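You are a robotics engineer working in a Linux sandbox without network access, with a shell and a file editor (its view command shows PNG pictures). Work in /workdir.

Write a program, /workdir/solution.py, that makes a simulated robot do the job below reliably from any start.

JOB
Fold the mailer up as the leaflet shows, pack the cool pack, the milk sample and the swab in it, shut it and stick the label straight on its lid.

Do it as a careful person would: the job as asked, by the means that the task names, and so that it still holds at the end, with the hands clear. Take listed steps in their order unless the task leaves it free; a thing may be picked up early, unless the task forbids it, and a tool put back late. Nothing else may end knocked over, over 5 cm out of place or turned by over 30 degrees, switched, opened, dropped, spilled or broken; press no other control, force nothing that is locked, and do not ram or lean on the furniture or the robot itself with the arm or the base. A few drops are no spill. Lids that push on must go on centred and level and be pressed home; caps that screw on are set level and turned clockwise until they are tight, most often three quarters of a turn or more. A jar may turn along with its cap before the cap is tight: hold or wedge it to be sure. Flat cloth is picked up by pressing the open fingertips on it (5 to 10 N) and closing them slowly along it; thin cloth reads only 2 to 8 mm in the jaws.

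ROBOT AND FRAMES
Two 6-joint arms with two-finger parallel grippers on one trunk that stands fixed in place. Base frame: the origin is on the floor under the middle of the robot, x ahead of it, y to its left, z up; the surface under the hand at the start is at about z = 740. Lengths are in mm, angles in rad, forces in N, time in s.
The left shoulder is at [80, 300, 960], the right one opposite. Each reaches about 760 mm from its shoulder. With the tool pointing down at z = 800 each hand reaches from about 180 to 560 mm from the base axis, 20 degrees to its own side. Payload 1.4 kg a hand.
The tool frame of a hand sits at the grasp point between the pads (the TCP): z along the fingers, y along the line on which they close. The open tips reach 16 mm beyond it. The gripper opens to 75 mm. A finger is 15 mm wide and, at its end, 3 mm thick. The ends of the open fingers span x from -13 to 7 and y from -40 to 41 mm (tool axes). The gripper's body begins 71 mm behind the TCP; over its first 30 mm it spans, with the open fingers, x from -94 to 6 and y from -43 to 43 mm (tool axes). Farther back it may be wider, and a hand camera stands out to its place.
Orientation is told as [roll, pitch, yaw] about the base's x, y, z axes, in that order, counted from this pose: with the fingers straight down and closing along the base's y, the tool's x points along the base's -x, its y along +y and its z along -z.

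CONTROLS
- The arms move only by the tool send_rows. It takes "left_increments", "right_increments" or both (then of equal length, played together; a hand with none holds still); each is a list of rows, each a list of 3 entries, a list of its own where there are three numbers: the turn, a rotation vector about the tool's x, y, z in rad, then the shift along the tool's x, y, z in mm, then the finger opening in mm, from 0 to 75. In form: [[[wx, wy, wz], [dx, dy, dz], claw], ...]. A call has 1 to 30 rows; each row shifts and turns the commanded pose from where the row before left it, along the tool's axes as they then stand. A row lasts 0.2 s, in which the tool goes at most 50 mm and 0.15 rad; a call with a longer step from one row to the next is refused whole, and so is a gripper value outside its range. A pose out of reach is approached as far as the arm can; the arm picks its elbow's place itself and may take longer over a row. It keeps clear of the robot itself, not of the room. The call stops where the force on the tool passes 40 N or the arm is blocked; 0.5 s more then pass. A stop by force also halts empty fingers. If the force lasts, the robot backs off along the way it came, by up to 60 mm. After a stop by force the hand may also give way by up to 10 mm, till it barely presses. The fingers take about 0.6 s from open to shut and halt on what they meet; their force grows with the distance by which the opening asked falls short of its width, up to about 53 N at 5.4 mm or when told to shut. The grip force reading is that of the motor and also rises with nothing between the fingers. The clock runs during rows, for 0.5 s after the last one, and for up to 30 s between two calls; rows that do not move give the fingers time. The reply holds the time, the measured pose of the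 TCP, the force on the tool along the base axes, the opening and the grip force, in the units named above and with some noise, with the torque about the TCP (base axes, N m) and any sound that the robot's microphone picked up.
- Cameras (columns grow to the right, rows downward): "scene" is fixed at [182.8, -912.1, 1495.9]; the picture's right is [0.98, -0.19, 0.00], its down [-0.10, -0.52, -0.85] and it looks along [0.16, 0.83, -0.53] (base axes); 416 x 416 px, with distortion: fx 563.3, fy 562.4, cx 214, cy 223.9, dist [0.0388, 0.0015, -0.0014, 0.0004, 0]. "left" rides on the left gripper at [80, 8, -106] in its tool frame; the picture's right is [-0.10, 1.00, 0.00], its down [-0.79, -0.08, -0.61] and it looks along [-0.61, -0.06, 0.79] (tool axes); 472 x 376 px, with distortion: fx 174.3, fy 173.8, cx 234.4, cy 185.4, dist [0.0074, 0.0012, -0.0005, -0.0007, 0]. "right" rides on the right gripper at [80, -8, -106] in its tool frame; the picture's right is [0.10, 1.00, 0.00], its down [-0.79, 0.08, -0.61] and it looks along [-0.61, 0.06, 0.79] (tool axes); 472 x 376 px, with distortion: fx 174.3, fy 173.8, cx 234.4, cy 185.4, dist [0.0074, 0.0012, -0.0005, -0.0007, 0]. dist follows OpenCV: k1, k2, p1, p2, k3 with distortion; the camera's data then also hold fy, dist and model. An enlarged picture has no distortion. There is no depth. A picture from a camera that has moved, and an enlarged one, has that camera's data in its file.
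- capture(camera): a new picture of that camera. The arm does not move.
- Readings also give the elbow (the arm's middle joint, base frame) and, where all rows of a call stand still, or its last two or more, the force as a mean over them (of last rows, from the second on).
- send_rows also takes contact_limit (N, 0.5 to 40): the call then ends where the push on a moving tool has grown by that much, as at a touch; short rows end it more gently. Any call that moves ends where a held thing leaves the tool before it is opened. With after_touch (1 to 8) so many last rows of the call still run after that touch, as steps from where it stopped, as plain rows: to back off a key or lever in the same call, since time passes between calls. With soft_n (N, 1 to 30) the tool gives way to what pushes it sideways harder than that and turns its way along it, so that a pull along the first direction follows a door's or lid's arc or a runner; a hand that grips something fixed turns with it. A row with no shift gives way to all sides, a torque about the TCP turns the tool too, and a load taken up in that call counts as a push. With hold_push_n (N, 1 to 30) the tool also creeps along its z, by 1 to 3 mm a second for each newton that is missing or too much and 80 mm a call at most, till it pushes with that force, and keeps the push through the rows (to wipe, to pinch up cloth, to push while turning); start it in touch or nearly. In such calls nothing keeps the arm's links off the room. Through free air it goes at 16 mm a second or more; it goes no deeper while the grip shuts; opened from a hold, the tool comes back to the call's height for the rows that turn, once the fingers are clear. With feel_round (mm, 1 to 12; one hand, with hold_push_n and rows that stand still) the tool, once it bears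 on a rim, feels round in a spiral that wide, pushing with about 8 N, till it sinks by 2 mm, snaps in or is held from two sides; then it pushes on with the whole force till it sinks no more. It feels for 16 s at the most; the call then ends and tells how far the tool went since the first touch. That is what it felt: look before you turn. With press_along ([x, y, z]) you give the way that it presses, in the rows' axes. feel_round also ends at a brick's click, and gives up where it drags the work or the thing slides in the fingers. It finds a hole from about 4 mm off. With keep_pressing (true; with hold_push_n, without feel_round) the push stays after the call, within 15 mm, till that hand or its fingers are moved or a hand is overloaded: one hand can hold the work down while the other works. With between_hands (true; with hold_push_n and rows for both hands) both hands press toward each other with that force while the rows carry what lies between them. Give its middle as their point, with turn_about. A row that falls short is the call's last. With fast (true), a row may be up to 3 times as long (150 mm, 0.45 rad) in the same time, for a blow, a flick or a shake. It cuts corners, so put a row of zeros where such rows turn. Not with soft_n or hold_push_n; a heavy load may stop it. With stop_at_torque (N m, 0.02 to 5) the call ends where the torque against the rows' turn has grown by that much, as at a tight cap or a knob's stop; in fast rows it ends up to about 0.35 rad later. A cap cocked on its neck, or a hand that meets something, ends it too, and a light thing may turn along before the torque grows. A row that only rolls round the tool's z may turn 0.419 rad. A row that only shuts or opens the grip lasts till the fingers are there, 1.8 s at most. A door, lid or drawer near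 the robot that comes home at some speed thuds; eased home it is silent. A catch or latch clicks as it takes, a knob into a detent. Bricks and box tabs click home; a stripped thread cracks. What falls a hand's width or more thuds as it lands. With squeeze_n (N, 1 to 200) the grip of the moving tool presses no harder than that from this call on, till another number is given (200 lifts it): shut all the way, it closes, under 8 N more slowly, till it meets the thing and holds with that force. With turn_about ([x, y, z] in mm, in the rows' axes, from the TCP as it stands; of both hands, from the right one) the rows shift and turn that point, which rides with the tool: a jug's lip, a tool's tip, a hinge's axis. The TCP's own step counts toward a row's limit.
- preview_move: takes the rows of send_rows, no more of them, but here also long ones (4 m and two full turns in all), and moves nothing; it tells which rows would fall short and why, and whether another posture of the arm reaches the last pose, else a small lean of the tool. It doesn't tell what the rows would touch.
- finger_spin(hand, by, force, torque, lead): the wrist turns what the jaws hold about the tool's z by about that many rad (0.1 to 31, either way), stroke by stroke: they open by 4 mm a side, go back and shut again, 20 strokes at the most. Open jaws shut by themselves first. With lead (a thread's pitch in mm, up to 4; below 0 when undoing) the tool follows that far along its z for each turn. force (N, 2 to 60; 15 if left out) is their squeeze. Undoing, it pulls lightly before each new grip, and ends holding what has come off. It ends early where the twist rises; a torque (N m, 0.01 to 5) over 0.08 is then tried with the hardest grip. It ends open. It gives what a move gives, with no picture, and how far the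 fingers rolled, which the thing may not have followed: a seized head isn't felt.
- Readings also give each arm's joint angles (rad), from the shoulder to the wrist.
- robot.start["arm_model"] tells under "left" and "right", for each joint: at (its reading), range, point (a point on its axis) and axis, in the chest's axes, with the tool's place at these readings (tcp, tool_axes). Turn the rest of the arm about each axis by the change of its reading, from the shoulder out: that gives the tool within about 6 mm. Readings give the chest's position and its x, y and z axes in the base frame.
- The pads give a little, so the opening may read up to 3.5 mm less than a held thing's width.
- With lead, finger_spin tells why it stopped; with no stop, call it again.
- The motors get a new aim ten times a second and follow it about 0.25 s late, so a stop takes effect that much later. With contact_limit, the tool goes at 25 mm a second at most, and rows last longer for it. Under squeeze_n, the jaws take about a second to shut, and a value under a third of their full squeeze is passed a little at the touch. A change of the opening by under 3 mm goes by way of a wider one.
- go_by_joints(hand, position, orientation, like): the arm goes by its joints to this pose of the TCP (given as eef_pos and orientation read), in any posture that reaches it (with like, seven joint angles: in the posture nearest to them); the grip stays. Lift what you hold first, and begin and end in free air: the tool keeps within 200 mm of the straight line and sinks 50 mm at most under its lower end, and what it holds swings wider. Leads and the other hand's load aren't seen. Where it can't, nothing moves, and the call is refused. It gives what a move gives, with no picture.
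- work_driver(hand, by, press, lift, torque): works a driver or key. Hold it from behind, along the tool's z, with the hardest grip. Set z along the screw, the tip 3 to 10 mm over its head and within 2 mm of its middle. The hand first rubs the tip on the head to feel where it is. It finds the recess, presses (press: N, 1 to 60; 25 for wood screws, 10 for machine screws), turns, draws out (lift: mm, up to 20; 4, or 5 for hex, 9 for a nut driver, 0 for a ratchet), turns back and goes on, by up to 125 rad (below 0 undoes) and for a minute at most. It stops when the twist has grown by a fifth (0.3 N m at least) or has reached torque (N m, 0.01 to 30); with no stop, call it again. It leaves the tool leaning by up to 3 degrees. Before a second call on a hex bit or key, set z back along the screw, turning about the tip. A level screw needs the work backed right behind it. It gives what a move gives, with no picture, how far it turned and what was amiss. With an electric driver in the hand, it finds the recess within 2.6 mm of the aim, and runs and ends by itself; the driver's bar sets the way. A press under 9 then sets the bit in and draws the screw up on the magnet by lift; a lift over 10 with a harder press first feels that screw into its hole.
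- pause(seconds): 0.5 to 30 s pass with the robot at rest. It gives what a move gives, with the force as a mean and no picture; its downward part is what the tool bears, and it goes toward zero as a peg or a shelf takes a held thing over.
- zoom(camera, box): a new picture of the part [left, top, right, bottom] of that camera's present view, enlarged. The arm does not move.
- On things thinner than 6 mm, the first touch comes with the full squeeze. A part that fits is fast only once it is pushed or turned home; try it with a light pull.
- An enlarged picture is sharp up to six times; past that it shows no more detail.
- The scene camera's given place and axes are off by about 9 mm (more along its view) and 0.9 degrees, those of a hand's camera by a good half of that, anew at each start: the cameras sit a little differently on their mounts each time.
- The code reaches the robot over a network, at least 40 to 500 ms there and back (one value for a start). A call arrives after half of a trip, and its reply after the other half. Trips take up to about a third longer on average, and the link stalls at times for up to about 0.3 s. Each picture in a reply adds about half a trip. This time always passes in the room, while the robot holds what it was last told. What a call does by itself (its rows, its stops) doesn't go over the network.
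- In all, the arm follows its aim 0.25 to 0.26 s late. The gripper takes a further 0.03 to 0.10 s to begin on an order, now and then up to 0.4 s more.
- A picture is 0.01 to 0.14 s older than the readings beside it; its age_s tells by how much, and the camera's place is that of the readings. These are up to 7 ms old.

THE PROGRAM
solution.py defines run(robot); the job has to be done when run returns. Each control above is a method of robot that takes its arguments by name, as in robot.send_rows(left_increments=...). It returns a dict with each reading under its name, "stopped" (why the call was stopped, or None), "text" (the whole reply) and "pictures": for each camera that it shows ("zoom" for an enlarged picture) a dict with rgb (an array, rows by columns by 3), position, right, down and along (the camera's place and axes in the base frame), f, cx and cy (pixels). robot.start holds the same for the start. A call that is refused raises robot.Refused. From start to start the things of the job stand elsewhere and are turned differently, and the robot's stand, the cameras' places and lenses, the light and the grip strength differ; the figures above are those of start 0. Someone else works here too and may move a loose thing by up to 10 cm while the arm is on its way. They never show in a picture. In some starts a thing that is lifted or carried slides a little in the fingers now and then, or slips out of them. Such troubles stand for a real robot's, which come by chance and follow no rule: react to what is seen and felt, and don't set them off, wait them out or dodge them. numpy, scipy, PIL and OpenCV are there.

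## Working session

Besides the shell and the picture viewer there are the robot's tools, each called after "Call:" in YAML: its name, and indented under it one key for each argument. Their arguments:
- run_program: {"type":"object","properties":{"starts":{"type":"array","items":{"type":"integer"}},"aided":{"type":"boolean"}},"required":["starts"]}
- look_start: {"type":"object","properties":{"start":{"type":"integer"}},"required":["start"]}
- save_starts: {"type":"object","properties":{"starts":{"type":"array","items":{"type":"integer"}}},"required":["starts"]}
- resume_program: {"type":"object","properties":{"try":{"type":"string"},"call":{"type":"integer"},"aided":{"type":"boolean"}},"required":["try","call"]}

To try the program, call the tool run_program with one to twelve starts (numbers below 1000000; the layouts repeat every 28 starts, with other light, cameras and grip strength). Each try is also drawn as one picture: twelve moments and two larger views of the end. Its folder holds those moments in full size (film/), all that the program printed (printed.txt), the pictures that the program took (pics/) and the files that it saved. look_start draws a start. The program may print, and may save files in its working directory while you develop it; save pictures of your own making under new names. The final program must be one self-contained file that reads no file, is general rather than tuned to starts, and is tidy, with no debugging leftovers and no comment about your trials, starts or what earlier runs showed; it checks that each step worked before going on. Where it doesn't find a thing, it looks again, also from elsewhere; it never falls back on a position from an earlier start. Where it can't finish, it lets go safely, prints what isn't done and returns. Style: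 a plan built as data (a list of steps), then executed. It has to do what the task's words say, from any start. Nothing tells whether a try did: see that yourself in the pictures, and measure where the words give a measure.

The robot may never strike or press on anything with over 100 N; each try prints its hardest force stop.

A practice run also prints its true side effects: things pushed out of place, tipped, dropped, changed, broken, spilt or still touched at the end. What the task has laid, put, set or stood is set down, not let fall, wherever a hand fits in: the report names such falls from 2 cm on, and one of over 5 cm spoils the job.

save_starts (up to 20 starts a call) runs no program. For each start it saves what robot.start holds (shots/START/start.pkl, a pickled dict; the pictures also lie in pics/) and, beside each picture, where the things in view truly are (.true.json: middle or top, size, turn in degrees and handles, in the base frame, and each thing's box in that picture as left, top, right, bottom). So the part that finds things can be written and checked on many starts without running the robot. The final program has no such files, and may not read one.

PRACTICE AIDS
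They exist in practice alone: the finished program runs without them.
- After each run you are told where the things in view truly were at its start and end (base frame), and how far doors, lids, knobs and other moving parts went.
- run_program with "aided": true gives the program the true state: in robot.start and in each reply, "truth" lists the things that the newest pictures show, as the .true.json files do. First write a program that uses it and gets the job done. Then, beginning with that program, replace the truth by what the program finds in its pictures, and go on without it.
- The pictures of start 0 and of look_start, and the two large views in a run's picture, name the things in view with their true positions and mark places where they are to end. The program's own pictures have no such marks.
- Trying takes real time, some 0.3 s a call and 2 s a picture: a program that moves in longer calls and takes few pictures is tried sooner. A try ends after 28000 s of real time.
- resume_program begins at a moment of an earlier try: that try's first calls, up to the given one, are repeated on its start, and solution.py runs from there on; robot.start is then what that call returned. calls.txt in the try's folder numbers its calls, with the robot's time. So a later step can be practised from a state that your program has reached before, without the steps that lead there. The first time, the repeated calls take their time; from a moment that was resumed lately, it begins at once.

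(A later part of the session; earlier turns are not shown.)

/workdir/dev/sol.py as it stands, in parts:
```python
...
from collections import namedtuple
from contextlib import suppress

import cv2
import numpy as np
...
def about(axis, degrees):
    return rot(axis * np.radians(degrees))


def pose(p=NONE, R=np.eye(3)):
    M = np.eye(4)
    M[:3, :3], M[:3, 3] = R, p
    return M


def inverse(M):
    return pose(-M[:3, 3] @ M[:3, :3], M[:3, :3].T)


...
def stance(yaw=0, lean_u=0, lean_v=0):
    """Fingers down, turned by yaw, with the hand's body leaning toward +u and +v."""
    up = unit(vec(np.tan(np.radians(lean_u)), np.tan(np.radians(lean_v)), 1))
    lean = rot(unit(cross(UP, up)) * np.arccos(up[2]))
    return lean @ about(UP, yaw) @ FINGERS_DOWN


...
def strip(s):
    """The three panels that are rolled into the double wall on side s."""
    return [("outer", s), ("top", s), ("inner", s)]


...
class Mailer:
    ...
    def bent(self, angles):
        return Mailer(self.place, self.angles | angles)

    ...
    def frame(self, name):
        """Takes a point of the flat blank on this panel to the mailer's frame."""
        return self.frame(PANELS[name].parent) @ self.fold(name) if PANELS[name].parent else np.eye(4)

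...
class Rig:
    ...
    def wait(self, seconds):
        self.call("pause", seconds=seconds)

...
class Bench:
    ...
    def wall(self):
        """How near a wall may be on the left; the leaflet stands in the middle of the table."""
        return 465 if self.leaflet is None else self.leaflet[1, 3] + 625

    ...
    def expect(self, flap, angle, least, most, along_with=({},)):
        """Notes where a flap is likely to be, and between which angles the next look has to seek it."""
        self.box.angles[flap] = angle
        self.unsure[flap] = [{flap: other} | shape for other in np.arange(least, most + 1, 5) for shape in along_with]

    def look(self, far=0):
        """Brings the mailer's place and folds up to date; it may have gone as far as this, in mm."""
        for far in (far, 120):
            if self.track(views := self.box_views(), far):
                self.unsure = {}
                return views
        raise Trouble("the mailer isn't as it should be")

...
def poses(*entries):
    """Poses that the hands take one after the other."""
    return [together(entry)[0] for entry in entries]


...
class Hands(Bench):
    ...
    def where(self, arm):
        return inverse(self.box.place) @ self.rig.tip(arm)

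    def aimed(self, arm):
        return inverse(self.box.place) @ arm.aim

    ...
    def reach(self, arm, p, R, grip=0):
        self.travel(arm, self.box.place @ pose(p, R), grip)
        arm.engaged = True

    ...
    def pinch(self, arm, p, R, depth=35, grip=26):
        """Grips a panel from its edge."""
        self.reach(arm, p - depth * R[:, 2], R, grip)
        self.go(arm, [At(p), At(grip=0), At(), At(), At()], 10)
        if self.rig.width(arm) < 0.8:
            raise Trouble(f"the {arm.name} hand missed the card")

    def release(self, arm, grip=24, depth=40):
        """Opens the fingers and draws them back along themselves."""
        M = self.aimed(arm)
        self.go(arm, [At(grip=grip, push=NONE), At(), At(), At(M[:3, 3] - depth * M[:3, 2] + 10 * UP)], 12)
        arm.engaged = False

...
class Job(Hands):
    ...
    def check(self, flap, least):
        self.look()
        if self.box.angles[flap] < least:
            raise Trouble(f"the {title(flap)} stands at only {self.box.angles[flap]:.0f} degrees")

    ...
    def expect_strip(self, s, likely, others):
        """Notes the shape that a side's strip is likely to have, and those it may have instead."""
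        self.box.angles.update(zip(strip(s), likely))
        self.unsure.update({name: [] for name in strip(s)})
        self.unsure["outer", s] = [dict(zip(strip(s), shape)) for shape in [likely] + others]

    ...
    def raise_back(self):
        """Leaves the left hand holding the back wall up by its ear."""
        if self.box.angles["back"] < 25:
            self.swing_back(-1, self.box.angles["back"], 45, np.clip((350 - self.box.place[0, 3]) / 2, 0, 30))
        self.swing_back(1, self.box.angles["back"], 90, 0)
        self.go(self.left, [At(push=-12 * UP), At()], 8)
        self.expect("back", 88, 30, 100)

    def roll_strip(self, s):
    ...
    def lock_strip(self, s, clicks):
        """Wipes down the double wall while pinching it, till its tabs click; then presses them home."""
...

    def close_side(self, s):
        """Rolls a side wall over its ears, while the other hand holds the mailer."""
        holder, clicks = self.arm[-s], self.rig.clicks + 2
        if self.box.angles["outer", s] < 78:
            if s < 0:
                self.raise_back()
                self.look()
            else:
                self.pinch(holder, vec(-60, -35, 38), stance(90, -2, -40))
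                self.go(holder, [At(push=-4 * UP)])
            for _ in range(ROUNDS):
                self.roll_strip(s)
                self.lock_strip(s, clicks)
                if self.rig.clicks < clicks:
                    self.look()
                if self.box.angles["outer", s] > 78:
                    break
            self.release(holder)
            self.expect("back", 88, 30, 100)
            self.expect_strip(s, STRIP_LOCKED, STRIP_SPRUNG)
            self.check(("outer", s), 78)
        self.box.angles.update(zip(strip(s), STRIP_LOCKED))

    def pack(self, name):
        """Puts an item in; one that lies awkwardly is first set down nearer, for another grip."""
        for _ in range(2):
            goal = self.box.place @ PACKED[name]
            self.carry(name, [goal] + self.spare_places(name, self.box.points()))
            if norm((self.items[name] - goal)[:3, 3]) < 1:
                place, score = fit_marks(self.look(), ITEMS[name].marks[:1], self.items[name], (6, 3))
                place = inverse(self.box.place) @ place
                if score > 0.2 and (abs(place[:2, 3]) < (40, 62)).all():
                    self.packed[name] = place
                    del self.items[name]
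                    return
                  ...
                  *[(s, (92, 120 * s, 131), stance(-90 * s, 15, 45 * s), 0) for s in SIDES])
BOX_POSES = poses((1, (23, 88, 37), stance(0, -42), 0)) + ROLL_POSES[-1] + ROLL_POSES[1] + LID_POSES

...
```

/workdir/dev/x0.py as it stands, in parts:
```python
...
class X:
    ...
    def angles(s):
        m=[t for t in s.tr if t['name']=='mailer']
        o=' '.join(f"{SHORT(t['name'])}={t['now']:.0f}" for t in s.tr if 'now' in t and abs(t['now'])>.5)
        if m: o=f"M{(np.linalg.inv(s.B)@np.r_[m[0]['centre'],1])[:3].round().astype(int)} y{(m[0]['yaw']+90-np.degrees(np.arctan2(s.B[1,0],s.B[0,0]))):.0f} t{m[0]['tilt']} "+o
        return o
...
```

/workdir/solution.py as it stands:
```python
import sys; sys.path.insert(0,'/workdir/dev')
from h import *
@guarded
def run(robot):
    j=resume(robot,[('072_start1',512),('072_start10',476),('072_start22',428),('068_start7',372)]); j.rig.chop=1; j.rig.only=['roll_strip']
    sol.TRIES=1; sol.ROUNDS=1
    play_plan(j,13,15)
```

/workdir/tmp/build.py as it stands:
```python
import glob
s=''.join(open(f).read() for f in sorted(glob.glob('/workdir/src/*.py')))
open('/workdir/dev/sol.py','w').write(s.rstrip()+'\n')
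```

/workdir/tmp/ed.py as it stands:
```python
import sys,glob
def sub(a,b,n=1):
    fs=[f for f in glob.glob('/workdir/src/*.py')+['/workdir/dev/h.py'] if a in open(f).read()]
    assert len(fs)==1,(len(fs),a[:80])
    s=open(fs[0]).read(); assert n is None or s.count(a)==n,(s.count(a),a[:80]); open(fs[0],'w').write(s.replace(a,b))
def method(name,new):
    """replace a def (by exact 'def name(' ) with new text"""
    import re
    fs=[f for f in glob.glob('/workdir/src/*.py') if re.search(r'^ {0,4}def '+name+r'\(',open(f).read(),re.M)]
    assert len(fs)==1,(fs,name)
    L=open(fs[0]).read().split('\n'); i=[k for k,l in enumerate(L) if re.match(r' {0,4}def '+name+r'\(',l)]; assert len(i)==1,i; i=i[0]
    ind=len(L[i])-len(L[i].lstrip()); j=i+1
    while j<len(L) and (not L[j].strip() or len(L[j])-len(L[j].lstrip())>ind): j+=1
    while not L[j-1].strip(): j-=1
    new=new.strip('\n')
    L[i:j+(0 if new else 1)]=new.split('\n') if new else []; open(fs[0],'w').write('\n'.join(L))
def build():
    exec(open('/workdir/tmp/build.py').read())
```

```bash
cd /workdir/tmp && cat > e.py <<'EOF'
from ed import *
method('roll_strip','''
    def at_strip(self, s, out, z, tilt, grip=0, across=0, down=0):
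        """A waypoint for the inner fingertip's leading corner, with the hand tilted outward."""
        R = about(U, -s * tilt) @ stance(0, np.interp(out, [125, 200], [-32, -5]))
        corner, push = R @ (6, -s * grip / 2, 0) * (0, 1, 1), -s * V * across - UP * down
        return At(vec(-8, out * s, z) - corner + push * (0.4, 0.4, 0.1), R, grip, push)

    def stand_strip(self, s):
        """Scoops a side's strip up, stands its wall upright and begins to bend the rest over it."""
        arm, at, lying = self.arm[s], partial(self.at_strip, s), self.box.angles["outer", s] < 25
        self.reach(arm, *(at(232, 18, 25) if lying else at(185, 60, 45))[:2])
        self.expect_strip(s, STRIP_LOCKED, STRIP_LIFTED + STRIP_SPRUNG)
        if lying:
            self.go(arm, [at(230, 5, 25), at(210, 6, 30, 0, 0.7), at(201, 27, 34, 0, 0.7), at(189, 49, 38, 0, 0.7),
                          at(171, 68, 42, 0, 0.7), at(146, 81, 45, 0, 0.7)], 6)
        upright = at(94, 48, 45, 16, 1.8)
        self.go(arm, [at(122, 76, 45, 0, 0.7), at(105, 54, 45, 16, 1.2), upright, At()], 8)
        self.box.place = self.box.place @ pose(V * np.clip(self.where(arm)[1, 3] - upright.p[1], -8, 8))
        self.go(arm, [at(93, 68, 45, 16, 1.5), at(90, 77, 45, 16, 2)], 8)
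        self.go(arm, [at(84, 76, 45, 16, 3.5, 0.5), at(81, 68, 45, 16, 3, 3)], 3)

    def roll_strip(self, s):
        """Rolls the strip down inside the wall.

        The weaker crease would take all the bending, so the inner finger goes down right
        beside the wall's top, while the outer one keeps the wall upright.
        """
        arm, at = self.arm[s], partial(self.at_strip, s)
        self.go(arm, [at(79.5, 58, 40, 16, 2, 6), at(78, 50, 32, 16, 1.5, 8)], 3)
        self.rig.wait(4)
        self.go(arm, [at(77, 40, 18, 16, 1, 7), at(78, 24, 0, 16, 0, 6), at(82, 12, -3, 8, 0, 6), At(), At()], 10)
''')
sub("from contextlib import suppress\n","from contextlib import suppress\nfrom functools import partial\n")
sub('''        self.go(self.left, [At(push=-12 * UP), At()], 8)
        self.expect("back", 88, 30, 100)
''','''        self.hold_back(90, 75, 12)
        self.expect("back", 88, 30, 100)

    def hold_back(self, back, ear, force):
        """Moves the left hand, which grips the back wall's ear, and presses the mailer down by it."""
        flap, box = ("back ear", 1), self.box.bent({"back": back, ("back ear", 1): ear})
        M = box.frame(flap) @ inverse(self.box.frame(flap)) @ self.aimed(self.left)
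        self.go(self.left, [At(M[:3, 3], M[:3, :3], push=-force * (UP + V / 6)), At()], 8)
        self.box = box
''')
method('close_side','''
    def close_side(self, s):
        """Rolls a side wall over its ears, while the other hand holds the mailer.

        The wall's top only fits in if the back wall doesn't lean inward.
        """
        holder, clicks = self.arm[-s], self.rig.clicks + 2
        if self.box.angles["outer", s] < 78:
            if s < 0:
                self.raise_back()
                self.look()
            else:
                self.pinch(holder, vec(-61, -35, 38), stance(90, -3, -40))
                self.go(holder, [At(push=-6 * UP + V)])
            for attempt in range(ROUNDS):
                if s < 0 and attempt:
                    self.hold_back(90, 75, 12)
                self.stand_strip(s)
                if s < 0:
                    self.hold_back(86, 75, 0)
                self.roll_strip(s)
                self.lock_strip(s, clicks)
                if self.rig.clicks < clicks:
                    self.look()
                if self.box.angles["outer", s] > 78:
                    break
            if s < 0:
                self.hold_back(86, 100, 0)
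            self.release(holder)
            self.expect("back", 85, 30, 100)
            self.expect_strip(s, STRIP_LOCKED, STRIP_SPRUNG)
            self.check(("outer", s), 78)
        self.box.angles.update(zip(strip(s), STRIP_LOCKED))
''')
sub("poses((1, (23, 88, 37), stance(0, -42), 0))","poses((1, (23, 94, 37), stance(-10, -42, 9), 0))")
build()
EOF
python e.py; cd ..; sed -i "s/j.rig.only=\['roll_strip'\]/j.rig.only=['roll_strip','stand_strip']/" solution.py
```

```text
(no output)
```

Call:
resume_program:
  try: "072_start1"
  call: 512
  aided: true

```text
start 1: the program ran to its end; ended at 878 s after 43 calls; force stops 1, the hardest at 48 N; side effects: none; picture: runs/077_start1/film.png
truly, at the start (base frame, mm): mailer middle [327.0, -90.0, 741.0], turned -94.0 degrees; cool pack middle [417.0, 232.0, 750.0], turned -113.0 degrees; mailer inside top [331.0, -90.0, 743.0], turned -94.0 degrees; milk sample middle [509.0, 301.0, 757.0], turned -104.0 degrees; swab middle [538.0, 145.0, 748.0], turned 26.0 degrees; label middle [498.0, -356.0, 815.0], turned -96.0 degrees; mailer front wall middle [238.0, -83.0, 741.0], turned to 0.0 degrees (shut 90.0, open 0.0); mailer right front ear middle [230.0, -196.0, 741.0], turned to -0.0 degrees (shut 90.0, open 0.0); mailer left front ear middle [248.0, 30.0, 741.0], turned to -0.0 degrees (shut 90.0, open 0.0); mailer right outer wall middle [318.0, -211.0, 741.0], turned to -0.0 degrees (shut 90.0, open 0.0); mailer left outer wall middle [336.0, 31.0, 741.0], turned to -0.0 degrees (shut 90.0, open 0.0); mailer back wall middle [416.0, -97.0, 741.0], turned to -0.0 degrees (shut 90.0, open 0.0); mailer right wall top middle [315.0, -245.0, 741.0], turned to 0.0 degrees (shut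 90.0, open 0.0); mailer left wall top middle [339.0, 65.0, 741.0], turned to 0.0 degrees (shut 90.0, open 0.0); mailer right back ear middle [406.0, -210.0, 741.0], turned to 0.0 degrees (shut 90.0, open 0.0); mailer left back ear middle [423.0, 17.0, 741.0], turned to 0.0 degrees (shut 90.0, open 0.0)
truly, at the end (base frame, mm): mailer middle [267.0, -118.0, 785.0], turned -77.0 degrees; cool pack middle [403.0, 402.0, 750.0], turned -180.0 degrees; mailer inside top [270.0, -117.0, 783.0], turned -77.0 degrees; milk sample middle [568.0, 397.0, 757.0], turned 16.0 degrees; swab middle [495.0, 262.0, 748.0], turned 0.0 degrees; label middle [498.0, -356.0, 815.0], turned -96.0 degrees; mailer right wall top middle [331.0, -234.0, 819.0], turned to 55.7 degrees (shut 90.0, open 0.0); mailer right inner wall middle [339.0, -205.0, 833.0], turned to 40.5 degrees (shut 90.0, open 0.0); mailer right front ear middle [285.0, -204.0, 829.0], turned to 88.8 degrees (shut 90.0, open 0.0); mailer right outer wall middle [308.0, -221.0, 801.0], turned to 51.7 degrees (shut 90.0, open 0.0); mailer right back ear middle [355.0, -190.0, 768.0], turned to 84.2 degrees (shut 90.0, open 0.0); mailer front wall middle [248.0, -122.0, 848.0], turned to 89.2 degrees (shut 90.0, open 0.0); mailer right lid wing middle [445.0, -182.0, 742.0], turned to 0.0 degrees (shut 90.0, open 0.0); label feeder middle [536.0, -359.0, 777.0], turned -96.0 degrees; mailer back wall middle [336.0, -102.0, 742.0], turned to 47.0 degrees (shut 90.0, open 0.0); mailer left inner wall middle [233.0, 66.0, 793.0], turned to 13.8 degrees (shut 90.0, open 0.0)
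truly, parts that move: mailer front wall turns from 90 (shut) to 0 (open) degrees: 0 at the start, 0 to 89.9 on the way, 89.2 at the end; mailer right front ear turns from 90 (shut) to 0 (open) degrees: -0 at the start, -0 to 97.7 on the way, 88.8 at the end; mailer left front ear turns from 90 (shut) to 0 (open) degrees: -0 at the start, -0 to 87.8 on the way, 87.6 at the end; mailer right outer wall turns from 90 (shut) to 0 (open) degrees: -0 at the start, -0.6 to 90.7 on the way, 51.7 at the end; mailer left outer wall turns from 90 (shut) to 0 (open) degrees: -0 at the start, -0 to 1 on the way, 1 at the end; mailer back wall turns from 90 (shut) to 0 (open) degrees: -0 at the start, -0 to 90.8 on the way, 47 at the end; mailer right wall top turns from 90 (shut) to 0 (open) degrees: 0 at the start, 0 to 98.8 on the way, 55.7 at the end; mailer left wall top turns from 90 (shut) to 0 (open) degrees: 0 at the start, 0 to 3.2 on the way, 3.2 at the end
```

```bash
cd /workdir; cut -c1-150 runs/077_start1/log.txt | grep -v preview | sed -n '9,120p'
```

```text
522 swing_back l[20 87 39]e[-3 -1 1]g1.9 | M(-2,-4,1) back=90 lid=-8
523 hold_back l[19 96 36]e[-5 -1 -1]d33g1.9 | M(-2,-4,2) lbe=74
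525 travel r[1 -184 151]e[1 1 1]g23.9 | M(-1,-5,2) lid=-1
## 526 look (0.7,2.9,0.4) drift5 back=91 | err front-8 
529 stand_strip r[-8 -230 6]e[-0 0 1] | M(-0,-3,-0) 
530 stand_strip r[-9 -214 5]e[-1 -4 -1] | M(-0,-3,-0) 
531 stand_strip r[-9 -205 24]e[-1 -4 -3] | M(-1,-3,-1) rt=6 ri=31
532 stand_strip r[-9 -190 49]e[-1 -1 -1] | M(-1,-3,-1) ro=8 rt=10 ri=37
533 stand_strip r[-10 -173 67]e[-2 -1 -3] | M(-2,-2,-1) ro=18 rt=12 ri=40
534 stand_strip r[-8 -147 83]e[-0 0 0] | M(-2,-2,-1) ro=40 ri=37
535 stand_strip r[-9 -124 78]e[-1 -0 -0] | M(-2,-2,-2) ro=63 rt=6 ri=26
536 stand_strip r[-5 -106 60]e[3 7 9]g16.5 | M(-2,-2,-2) ro=87 rt=2 ri=20
537 stand_strip r[-1 -93 59]e[7 8 14]d14g16.4 | M(1,5,-1) rfe=95 ro=91 rt=11 rbe=95 lbe=75
538 stand_strip r[-1 -93 59]e[7 8 14]d14g16.4 | M(1,5,-1) rfe=98 rbe=98
539 stand_strip r[-9 -99 63]e[-1 1 -1]g16.5 | M(-3,0,-4) rfe=91 rt=2 rbe=91 lbe=78
540 stand_strip r[-10 -95 73]e[-2 2 -1]g16.5 | M(-4,1,-5) 
541 stand_strip r[-12 -89 72]e[-4 2 -1]g16.4 | M(-5,1,-5) rt=11 ri=30
542 stand_strip r[-12 -85 66]e[-4 3 2]g17.2 | M(-5,1,-5) rt=27 ri=37
543 hold_back l[29 93 40]e[-1 4 2]g2.1 | M(-5,2,-5) 
544 roll_strip r[-9 -80 62]e[-1 7 7]d27g18.0 | M(-4,6,-5) rfe=96 rt=38 rbe=96 lbe=80 ri=40
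545 roll_strip r[-10 -82 49]e[-2 4 1]d29g17.1 | M(-4,5,-5) rfe=93 rt=99 rbe=93 ri=44
 !! ['stopped in row 9 (right hand): the force on the tool passed its limit at 48 N (the readings are from after the stop); the commanded pose is now 
547 roll_strip r[-1 -78 37]e[0 0 0]g16.3 | M(-3,7,-4) rfe=90 rt=88 rbe=90 ri=75
## TROUBLE 547 sol.Trouble: a move ended early (stopped in row 9 (right hand): the force on the tool passed its limit at 48 N (the readings are from a
## GAVE UP
===== 547 end t=864 cpu=3
548 release l[-1 104 87]e[0 -2 -1]g18.0 | M(-2,7,-4) rt=86 ri=78
549 release r[-33 -79 81]e[-4 -2 -8]g31.9 | t11 M(-33,-10,-5) ro=88 rt=80 ri=61
552 travel l[-26 266 210]e[1 1 -0]g18.0 | t11 M(-34,-10,-5) back=82
555 travel r[-56 -335 211]e[-1 -1 1]g31.4 | t47 M(-122,-151,10) ro=52 back=47 rt=56 rbe=84 ri=40
## END cpu3 floor=0 front=89 back=47 lid=-1 tuck=-0 lfe=88 lbe=80 lw=0 lo=1 lt=3 li=14 rfe=89 rbe=84 rw=0 ro=52 rt=56 ri=40 cool(249.8,476.0,167.0) mi
```

```bash
cd /workdir; ls; wc -l src/*; cat src/g_hands.py
```

```text
dev
pics
runs
shots
solution.py
src
src_old
start0
tmp
   152 src/a_geometry.py
   188 src/b_arm.py
   167 src/c_mailer.py
    50 src/c_things.py
   205 src/d_rig.py
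   327 src/e_vision.py
   230 src/f_bench.py
   335 src/g_hands.py
   349 src/h_job.py
    52 src/i_plan.py
  2055 total
# ---------------------------------------------------------------- handling

def together(*entries):
    """Poses that the hands take at one time: (side, fingertips' place, stance, opening), in the mailer's frame."""
    return [[(side, pose(p, R), grip) for side, p, R, grip in entries]]


def poses(*entries):
    """Poses that the hands take one after the other."""
    return [together(entry)[0] for entry in entries]


WORK_PLACES = sorted(lattice((280, -30, -15), (460, 135, 45), 5)[::2, ::3].reshape(-1, 3).tolist(),
                     key=lambda p: abs(p[0] - 375) / 6 + abs(p[1] - 10) / 10 + abs(p[2]))
OUTER, INNER = 1, -1
SLIDE_LOSS = 0.14   # the share of its way by which the mailer lags behind the fingers
SPARE_PLACES = lattice((260, 200), (560, 400), 20).reshape(-1, 2)


class Hands(Bench):
    """Ways of pressing, lifting, folding, sliding and carrying; places are in the mailer's frame."""

    def where(self, arm):
        return inverse(self.box.place) @ self.rig.tip(arm)

    def aimed(self, arm):
        return inverse(self.box.place) @ arm.aim

    def go(self, arm, path, step=30):
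        self.rig.move({arm: path}, self.box.place, step)

    def both(self, first, second, pairs, step):
        self.rig.move(dict(zip((first, second), zip(*pairs))), self.box.place, step)

    def reach(self, arm, p, R, grip=0):
        self.travel(arm, self.box.place @ pose(p, R), grip)
        arm.engaged = True

    def press(self, arm, p, R, force):
        """Sets the shut fingertips on p and presses down."""
        self.reach(arm, p + 14 * UP, R)
        self.go(arm, [At(p), At(p - 2 * UP, push=-force * UP)], 6)

    def lift_off(self, arm, height=25):
        p = self.aimed(arm)[:3, 3]
        self.go(arm, [At(p + 2 * UP, push=NONE), At(p + height * UP)], 15)
        arm.engaged = False

    def pinch(self, arm, p, R, depth=35, grip=26):
        """Grips a panel from its edge."""
        self.reach(arm, p - depth * R[:, 2], R, grip)
        self.go(arm, [At(p), At(grip=0), At(), At(), At()], 10)
        if self.rig.width(arm) < 0.8:
            raise Trouble(f"the {arm.name} hand missed the card")

    def release(self, arm, grip=24, depth=40):
        """Opens the fingers and draws them back along themselves."""
        M = self.aimed(arm)
        self.go(arm, [At(grip=grip, push=NONE), At(), At(), At(M[:3, 3] - depth * M[:3, 2] + 10 * UP)], 12)
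        arm.engaged = False

    def let_go(self):
        """Frees both hands from whatever they are at."""
        for arm in self.arm.values():
            if arm.engaged:
                arm.load, width = NO_POINTS, self.rig.width(arm)
                with suppress(Trouble):
                    self.release(arm, min(width + 16, 75) if width > 0.8 else 0, 50)
                arm.engaged = False

    # ------------------------------------------------------------ folding

    def settle(self, arm, p, along):
        """Makes up for what the soft arm has fallen short of p along a direction."""
        for _ in range(2):
            short = (p - self.where(arm)[:3, 3]) @ along
            if short < 1:
                break
            self.go(arm, [At(self.aimed(arm)[:3, 3] + along * min(short, 8)), At()], 6)

    def prise(self, arm, out, hinge, reach, stance_at):
        """Lifts an edge off the table: the outer finger's pad thrusts flat against it and rises with it.

        A lift that slips still leaves the edge a little higher, for a deeper bite at the next.
        """
        holder = self.arm[-arm.side]
        weight = holder.push @ self.box.place[:3, :3]

        def at(angle, down=0):
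            force = np.interp(angle, [27, 50], [10, 4.5])
            p = centre + reach * (out * cos(angle) + UP * sin(angle)) - 0.45 * force * out
            push = -out * force - UP * max(force * (sin(angle) - 0.2), down)
            return At(p, push=push), At(push=weight + 0.6 * force * out)

        def overshoot():
            return (self.aimed(arm) - self.where(arm))[:3, 3] @ out

        for R in map(stance_at, (4, 4, 6, 3, 5)):
            centre = hinge - R[:, 1] * np.sign(R[:, 1] @ out) * 30
            edge = centre + reach * out
            if not arm.engaged:
                self.reach(arm, edge + 7 * out + 14 * UP, R, 60)
            self.go(arm, [At(edge + 7 * out + UP, R), At(edge + 5 * out, push=-6 * UP),
                          At(edge, push=-2 * out - 4.5 * UP)], 5)
            self.both(arm, holder, [at(0, down) for down in (4.5, 3, 2, 2)], 8)
            self.both(arm, holder, [at(angle) for angle in (0, 0.7, 1.5, *spaced(3, 30, 2.5), 30)], 8)
            if held := overshoot() < 15:
                self.both(arm, holder, [at(angle) for angle in (*spaced(33, 52, 3), 52, 52, 52)], 8)
                held = overshoot() < 8
            p = self.aimed(arm)[:3, 3]
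            self.both(arm, holder, [(At(p + 8 * out, push=NONE), At(push=weight)),
                                    (At(vec(*(edge + 9 * out)[:2], p[2])), At())], 8)
            if held:
                break
        self.lift_off(arm, 15)
        self.lift_off(holder)

    def touching(self, arm, box, flap, spot, R, bite=0, grip=0, finger=OUTER):
        """Where the fingertips just bear on the outside of a flap; if they are open, one of them does.

        A flap that still slopes outward is pushed by its edge, which clings to the
        finger: the tips then keep bite below it.
        """
        panel, F = PANELS[flap], box.frame(flap)
        side = finger * np.sign(R[:, 1] @ panel.out)
        points = (arm.FINGERS[side, True] if grip else arm.fingers(0, fine=True)) @ R.T
        aside = -side * R[:, 1] * grip / 2
        if bite and F[:3, :3] @ panel.out @ panel.out > 0:
            shift = (points[abs(points[:, 2] - bite) < 1.2] @ -panel.out).max()
            return apply(F, vec(*spot, 0) + panel.out * bite) - UP * bite + panel.out * shift + aside
        p = apply(F, (*spot, 0))
        points = apply(inverse(F), p + points)
        return p - F[:3, 2] * points[within(panel.outline, points), 2].max() + aside

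    def bearing(self, arm, flap, angle, spot, R, grip, rest, bite):
        """The waypoint that holds a flap at this angle against its crease."""
        panel, box = PANELS[flap], self.box.bent({flap: angle})
        F = box.frame(flap)[:3, :3]
        sprung = 0 if rest is None else np.clip(angle - rest + 4, 0, 10 + 0.36 * angle)
        force = CREASE_STIFFNESS * panel.crease * sprung / ((vec(*spot, 0) - panel.hinge) @ panel.out)
        push = force * F @ (UP - panel.out * (np.interp(angle, [30, 70, 90], [2, 1, 0]) if bite else 0))
        return At(self.touching(arm, box, flap, spot, R, bite, grip) + push * (0.4, 0.4, 0.1), R, grip, push)

    def crease(self, arm, flap, spot, stance_at, peak, bite=0, dwell=6, run_up=9, grip_at=lambda angle: 0):
        """Pushes a flap round to peak, holds it there and lets it spring back."""
        rest = self.box.angles[flap]
        start, sprung = max(rest, 18) if bite else rest, max(0.6 * peak, min(rest, peak))

        def at(angle, loaded=True):
            return self.bearing(arm, flap, angle, spot, stance_at(angle), grip_at(angle), rest if loaded else None, bite)

        first = at(start, False)
        back = PANELS[flap].out if bite and rest < 90 else -self.box.frame(flap)[:3, 2]
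        self.reach(arm, first.p + run_up * back + UP * max(14 - first.p[2], 0), first.R, first.grip)
        self.expect(flap, sprung, -30, sprung + 22)
        self.go(arm, [At(first.p + 9 * back), first] + [at(a) for a in spaced(start, peak, 8)[1:]] + [At()], 8)
        self.settle(arm, at(peak).p, unit(at(peak).push))
        self.rig.wait(dwell)
        self.go(arm, [at(a, False) for a in spaced(peak, max(peak * 0.55 - 12, rest - 5), 12)], 12)

    # ------------------------------------------------------------ sliding the mailer

    def fixture_gap(self):
        """A measure of how far the mailer, as it is folded now, would be from the leaflet and the feeder."""
        footprint, things = self.box.footprint(40), self.fixtures()
        things = cKDTree(things[things[:, 2] < TABLE + 15, :2])
        return lambda place: min(things.query(apply(place, footprint)[:, :2], distance_upper_bound=30)[0].min(), 30)

    def work_place(self, needs):
        """Where the mailer should lie for the hands to take these poses: where it is, if that will do."""
        gap, lying, things = self.fixture_gap(), self.box.footprint(8), cKDTree(self.fixtures())

        def margins(place):
            yield (apply(place, lying)[:, 0].min() - self.edge) / 4
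            yield gap(place) - 10
            for moment in needs:
                links = None
                for s, tip, grip in moment:
                    arm, tip = self.arm[s], place @ tip
                    yield arm.slack(arm.joints(tip @ inverse(TCP_TO_TIP)), grip).min()
                    yield arm.gap(tip, grip, things) - 12
                    if links is not None:
                        yield (arm.link_gap(tip, links) - LINK_GAP) / 2
                    links = arm.links(tip)

        best, most = self.box.place, min(margins(self.box.place)) + 3
        for place in (on_table(*numbers) for numbers in WORK_PLACES if most < 3):
            if all(margin > most + 0.5 for margin in margins(place)):
                best, most = place, min(margins(place))
        return best

    def slide_route(self, goal):
        """Places from here to goal, 20 degrees apart at most, that swerve round the fixtures."""
        gap, start = self.fixture_gap(), self.box.place
        swerves = sorted(lattice((-150, -150, 0), (150, 150, 0), 10).reshape(-1, 3), key=norm)
        short, routes = wrap(heading(goal) - heading(start)), []
        for turn in (short, short - 360 * np.sign(short)) if abs(short) > 120 else (short,):
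            route, cost = [], abs(turn)
            for t in np.linspace(0, 1, 2 + int(max(abs(turn) / 20, norm((goal - start)[:3, 3]) / 80)))[1:-1]:
                place = on_table(*(start + (goal - start) * t)[:2, 3], heading(start) + turn * t)
                swerve = next((swerve for swerve in swerves if gap(pose(swerve) @ place) > 16), swerves[-1])
                route, cost = route + [pose(swerve) @ place], cost + norm(swerve)
            routes.append((cost, route + [goal]))
        return min(routes, key=lambda found: found[0])[1]

    def slide(self, route):
        """Slides the mailer through these places under two fingertips."""
        angles, yaw = self.box.angles, wrap(heading(blend(self.box.place, route[-1], 0.5)))
        spot = vec(0, 106, CARD) if angles["outer", 1] < 30 else vec(0, 86, 63) if angles["lid"] < 60 else vec(0, 66, 64)
        turn, outward = about(UP, -yaw * (abs(yaw) > 35)), 32 if angles["wing", 1] > 20 and angles["lid"] < 60 else 14
        lean = np.interp(self.box.place[0, 3], [240, 320, 400, 540], [20, 0, 0, -20])
        grips = {arm: pose(turn @ (spot * (1, s, 1)), turn @ stance(0, lean, outward * s)) for s, arm in self.arm.items()}
        for arm, grip in grips.items():
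            self.press(arm, grip[:3, 3] + UP, grip[:3, :3], 5)
        paths, places = {arm: [] for arm in grips}, [self.box.place] + route
        places[-1] = blend(places[-2], places[-1], 1 + SLIDE_LOSS)
        for here, there in zip(places, places[1:]):
            for arm, grip in grips.items():
                A, B = here @ grip, there @ grip
                paths[arm] += [At(A[:3, 3] - UP, push=3 * unit(B[:3, 3] - A[:3, 3]) - 5 * UP), At(B[:3, 3] - UP, B[:3, :3])]
        self.rig.move({arm: path + [At(push=-4 * UP)] for arm, path in paths.items()}, step=8)
        self.box.place = route[-1]
        for arm in grips:
            self.lift_off(arm)
        self.look(far=32)

    def make_ready(self, needs):
        """Brings the mailer to where the hands can take these poses, with nothing in their way."""
        for _ in range(10):
            goal = self.work_place(needs)
            route = [] if goal is self.box.place else self.slide_route(goal)
            self.clear_away([self.box.place] + route)
            if not route:
                return
            self.slide(route[:2] if abs(wrap(heading(goal) - heading(self.box.place))) > 45 else route)
        raise Trouble("the mailer won't slide to where it can be worked on")

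    # ------------------------------------------------------------ carrying

    def clear_away(self, places):
        """Sets aside the items that would be in the way of the mailer at any of these places."""
        footprint = self.box.footprint(70)
        swept = np.vstack([apply(place, footprint) for place in places])

        def gap(name, place):
            return cKDTree(swept[:, :2]).query(apply(place, ITEMS[name].points())[:, :2])[0].min()

        for name, place in list(self.items.items()):
            if gap(name, place) < 35:
                if better := [spare for spare in self.spare_places(name, swept) if gap(name, spare) > gap(name, place) + 15]:
                    self.carry(name, better)

    def spare_places(self, name, swept):
        """Free places for an item, well off the points swept; the best come first."""
        others = [apply(place, ITEMS[other].points()) for other, place in self.items.items() if other != name]
        swept, others = cKDTree(swept[:, :2]), cKDTree(np.vstack(others + [self.fixtures()])[:, :2])

        def cost(place):
            points = apply(place, ITEMS[name].points()[::4])[:, :2]
            gaps = swept.query(points)[0].min(), others.query(points)[0].min(), points[:, 0].min() - self.edge
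            return (vec(65, 45, 25) - gaps).clip(0) @ (20, 100, 50) + place[1, 3] + abs(place[0, 3] - 400) / 2

        return sorted((on_table(x, y, 0) for x, y in SPARE_PLACES), key=cost)[:40]

    def grasp_for(self, name, goals):
        """The roomiest grip that takes an item from where it lies and sets it down at the first goal it can."""
        item, arm, things = ITEMS[name], self.left, self.obstacles(name)
        tall = cKDTree(things[things[:, 2] > TABLE + 70])
        around = cKDTree(things[things[:, 2] > TABLE + 1])
        grasps, takes = item.grasps(), {}

        def tightness(tip, grip, rise, low):
            path = [pose(UP * height) @ tip for height in (0, rise / 2, rise)]
            if not all(arm.reaches(M, 4, grip) for M in path[::2]):
                return np.inf
            return sum(max(0, room - min(arm.gap(M, grip, near) for M in path))
                       for near, room in ((low, 10), (tall, 26)))

        for goal in goals:
            best, least, inside = None, 30, cKDTree(things[things[:, 2] > goal[2, 3] + 1])
            for number, (grasp, cost) in enumerate(grasps):
                if cost < least and number not in takes:
                    takes[number] = cost + tightness(self.items[name] @ grasp, item.width + 20, 60, around)
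                for turn in item.turns if takes.get(number, np.inf) < least else ():
                    put = goal @ pose(R=about(UP, turn))
                    total = takes[number] + tightness(put @ grasp, item.width + 8, 76, inside)
                    if total < least:
                        best, least = (grasp, put), total - 0.5
            if best:
                return best
        raise Trouble(f"there is no way to grip the {name}")

    def approach(self, name, goals):
        """Brings the open hand over an item, and makes sure from there that it still lies so."""
        item, arm = ITEMS[name], self.left
        for _ in range(3):
            self.items[name] = self.inspect(arm, name, self.items[name])
            grasp, put = self.grasp_for(name, goals)
            self.travel(arm, pose(60 * UP) @ self.items[name] @ grasp, item.width + 20)
            view = self.view(arm, apply(self.items[name], block(150, 110, 30, 60)))
            place, score = fit_marks([view], item.marks, self.items[name], (3, 2, 1))
            if score > 0.2 and norm((place - self.items[name])[:3, 3]) < 17:
                return grasp, put
        raise Trouble(f"the {name} isn't where it was seen")

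    def holds(self, name):
        return abs(self.rig.width(self.left) - ITEMS[name].width) < 7

    def carry(self, name, goals):
        """Picks an item up and sets it down at one of the goals; if it slips out, it is picked up anew."""
        item, arm, rig = ITEMS[name], self.left, self.rig
        for _ in range(4):
            grasp, put = self.approach(name, goals)
            take, place = self.items[name] @ grasp, put @ grasp
            arm.engaged = True
            rig.move({arm: [At(take[:3, 3], take[:3, :3]), At(), At(grip=item.width), At(grip=0), At(), At(), At()]},
                     step=8, squeeze_n=25)
            place = place @ pose(U * (inverse(take) @ rig.tip(arm))[0, 3])
            rig.move({arm: [At(take[:3, 3] + 25 * UP)]}, step=12)
            if self.holds(name):
                arm.load = apply(inverse(grasp), item.points())
                over = pose((*place[:2, 3], TABLE + (78 if put[2, 3] > TABLE + 1 else 20) + grasp[2, 3]), place[:3, :3])
                self.travel(arm, over, 0, but=name)
            if delivered := self.holds(name):
                rig.move({arm: [At(place[:3, 3] + 8 * UP), At()]}, step=10)
                short = (place - rig.tip(arm))[:3, 3] * (0.7, 0.7, 0)
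                rig.move({arm: [At(place[:3, 3] + short, push=-3 * UP), At()]}, step=3)
                self.items[name] = put
            arm.load, here = NO_POINTS, arm.aim[:3, 3]
            rig.move({arm: [At(grip=item.width + 8, push=NONE), At(), At()]}, squeeze_n=200)
            rig.move({arm: [At(here + 20 * UP), At(vec(*here[:2], max(here[2] + 20, TABLE + 85)))]}, step=12)
            arm.engaged = False
            if delivered:
                return
        raise Trouble(f"the {name} keeps slipping")
```

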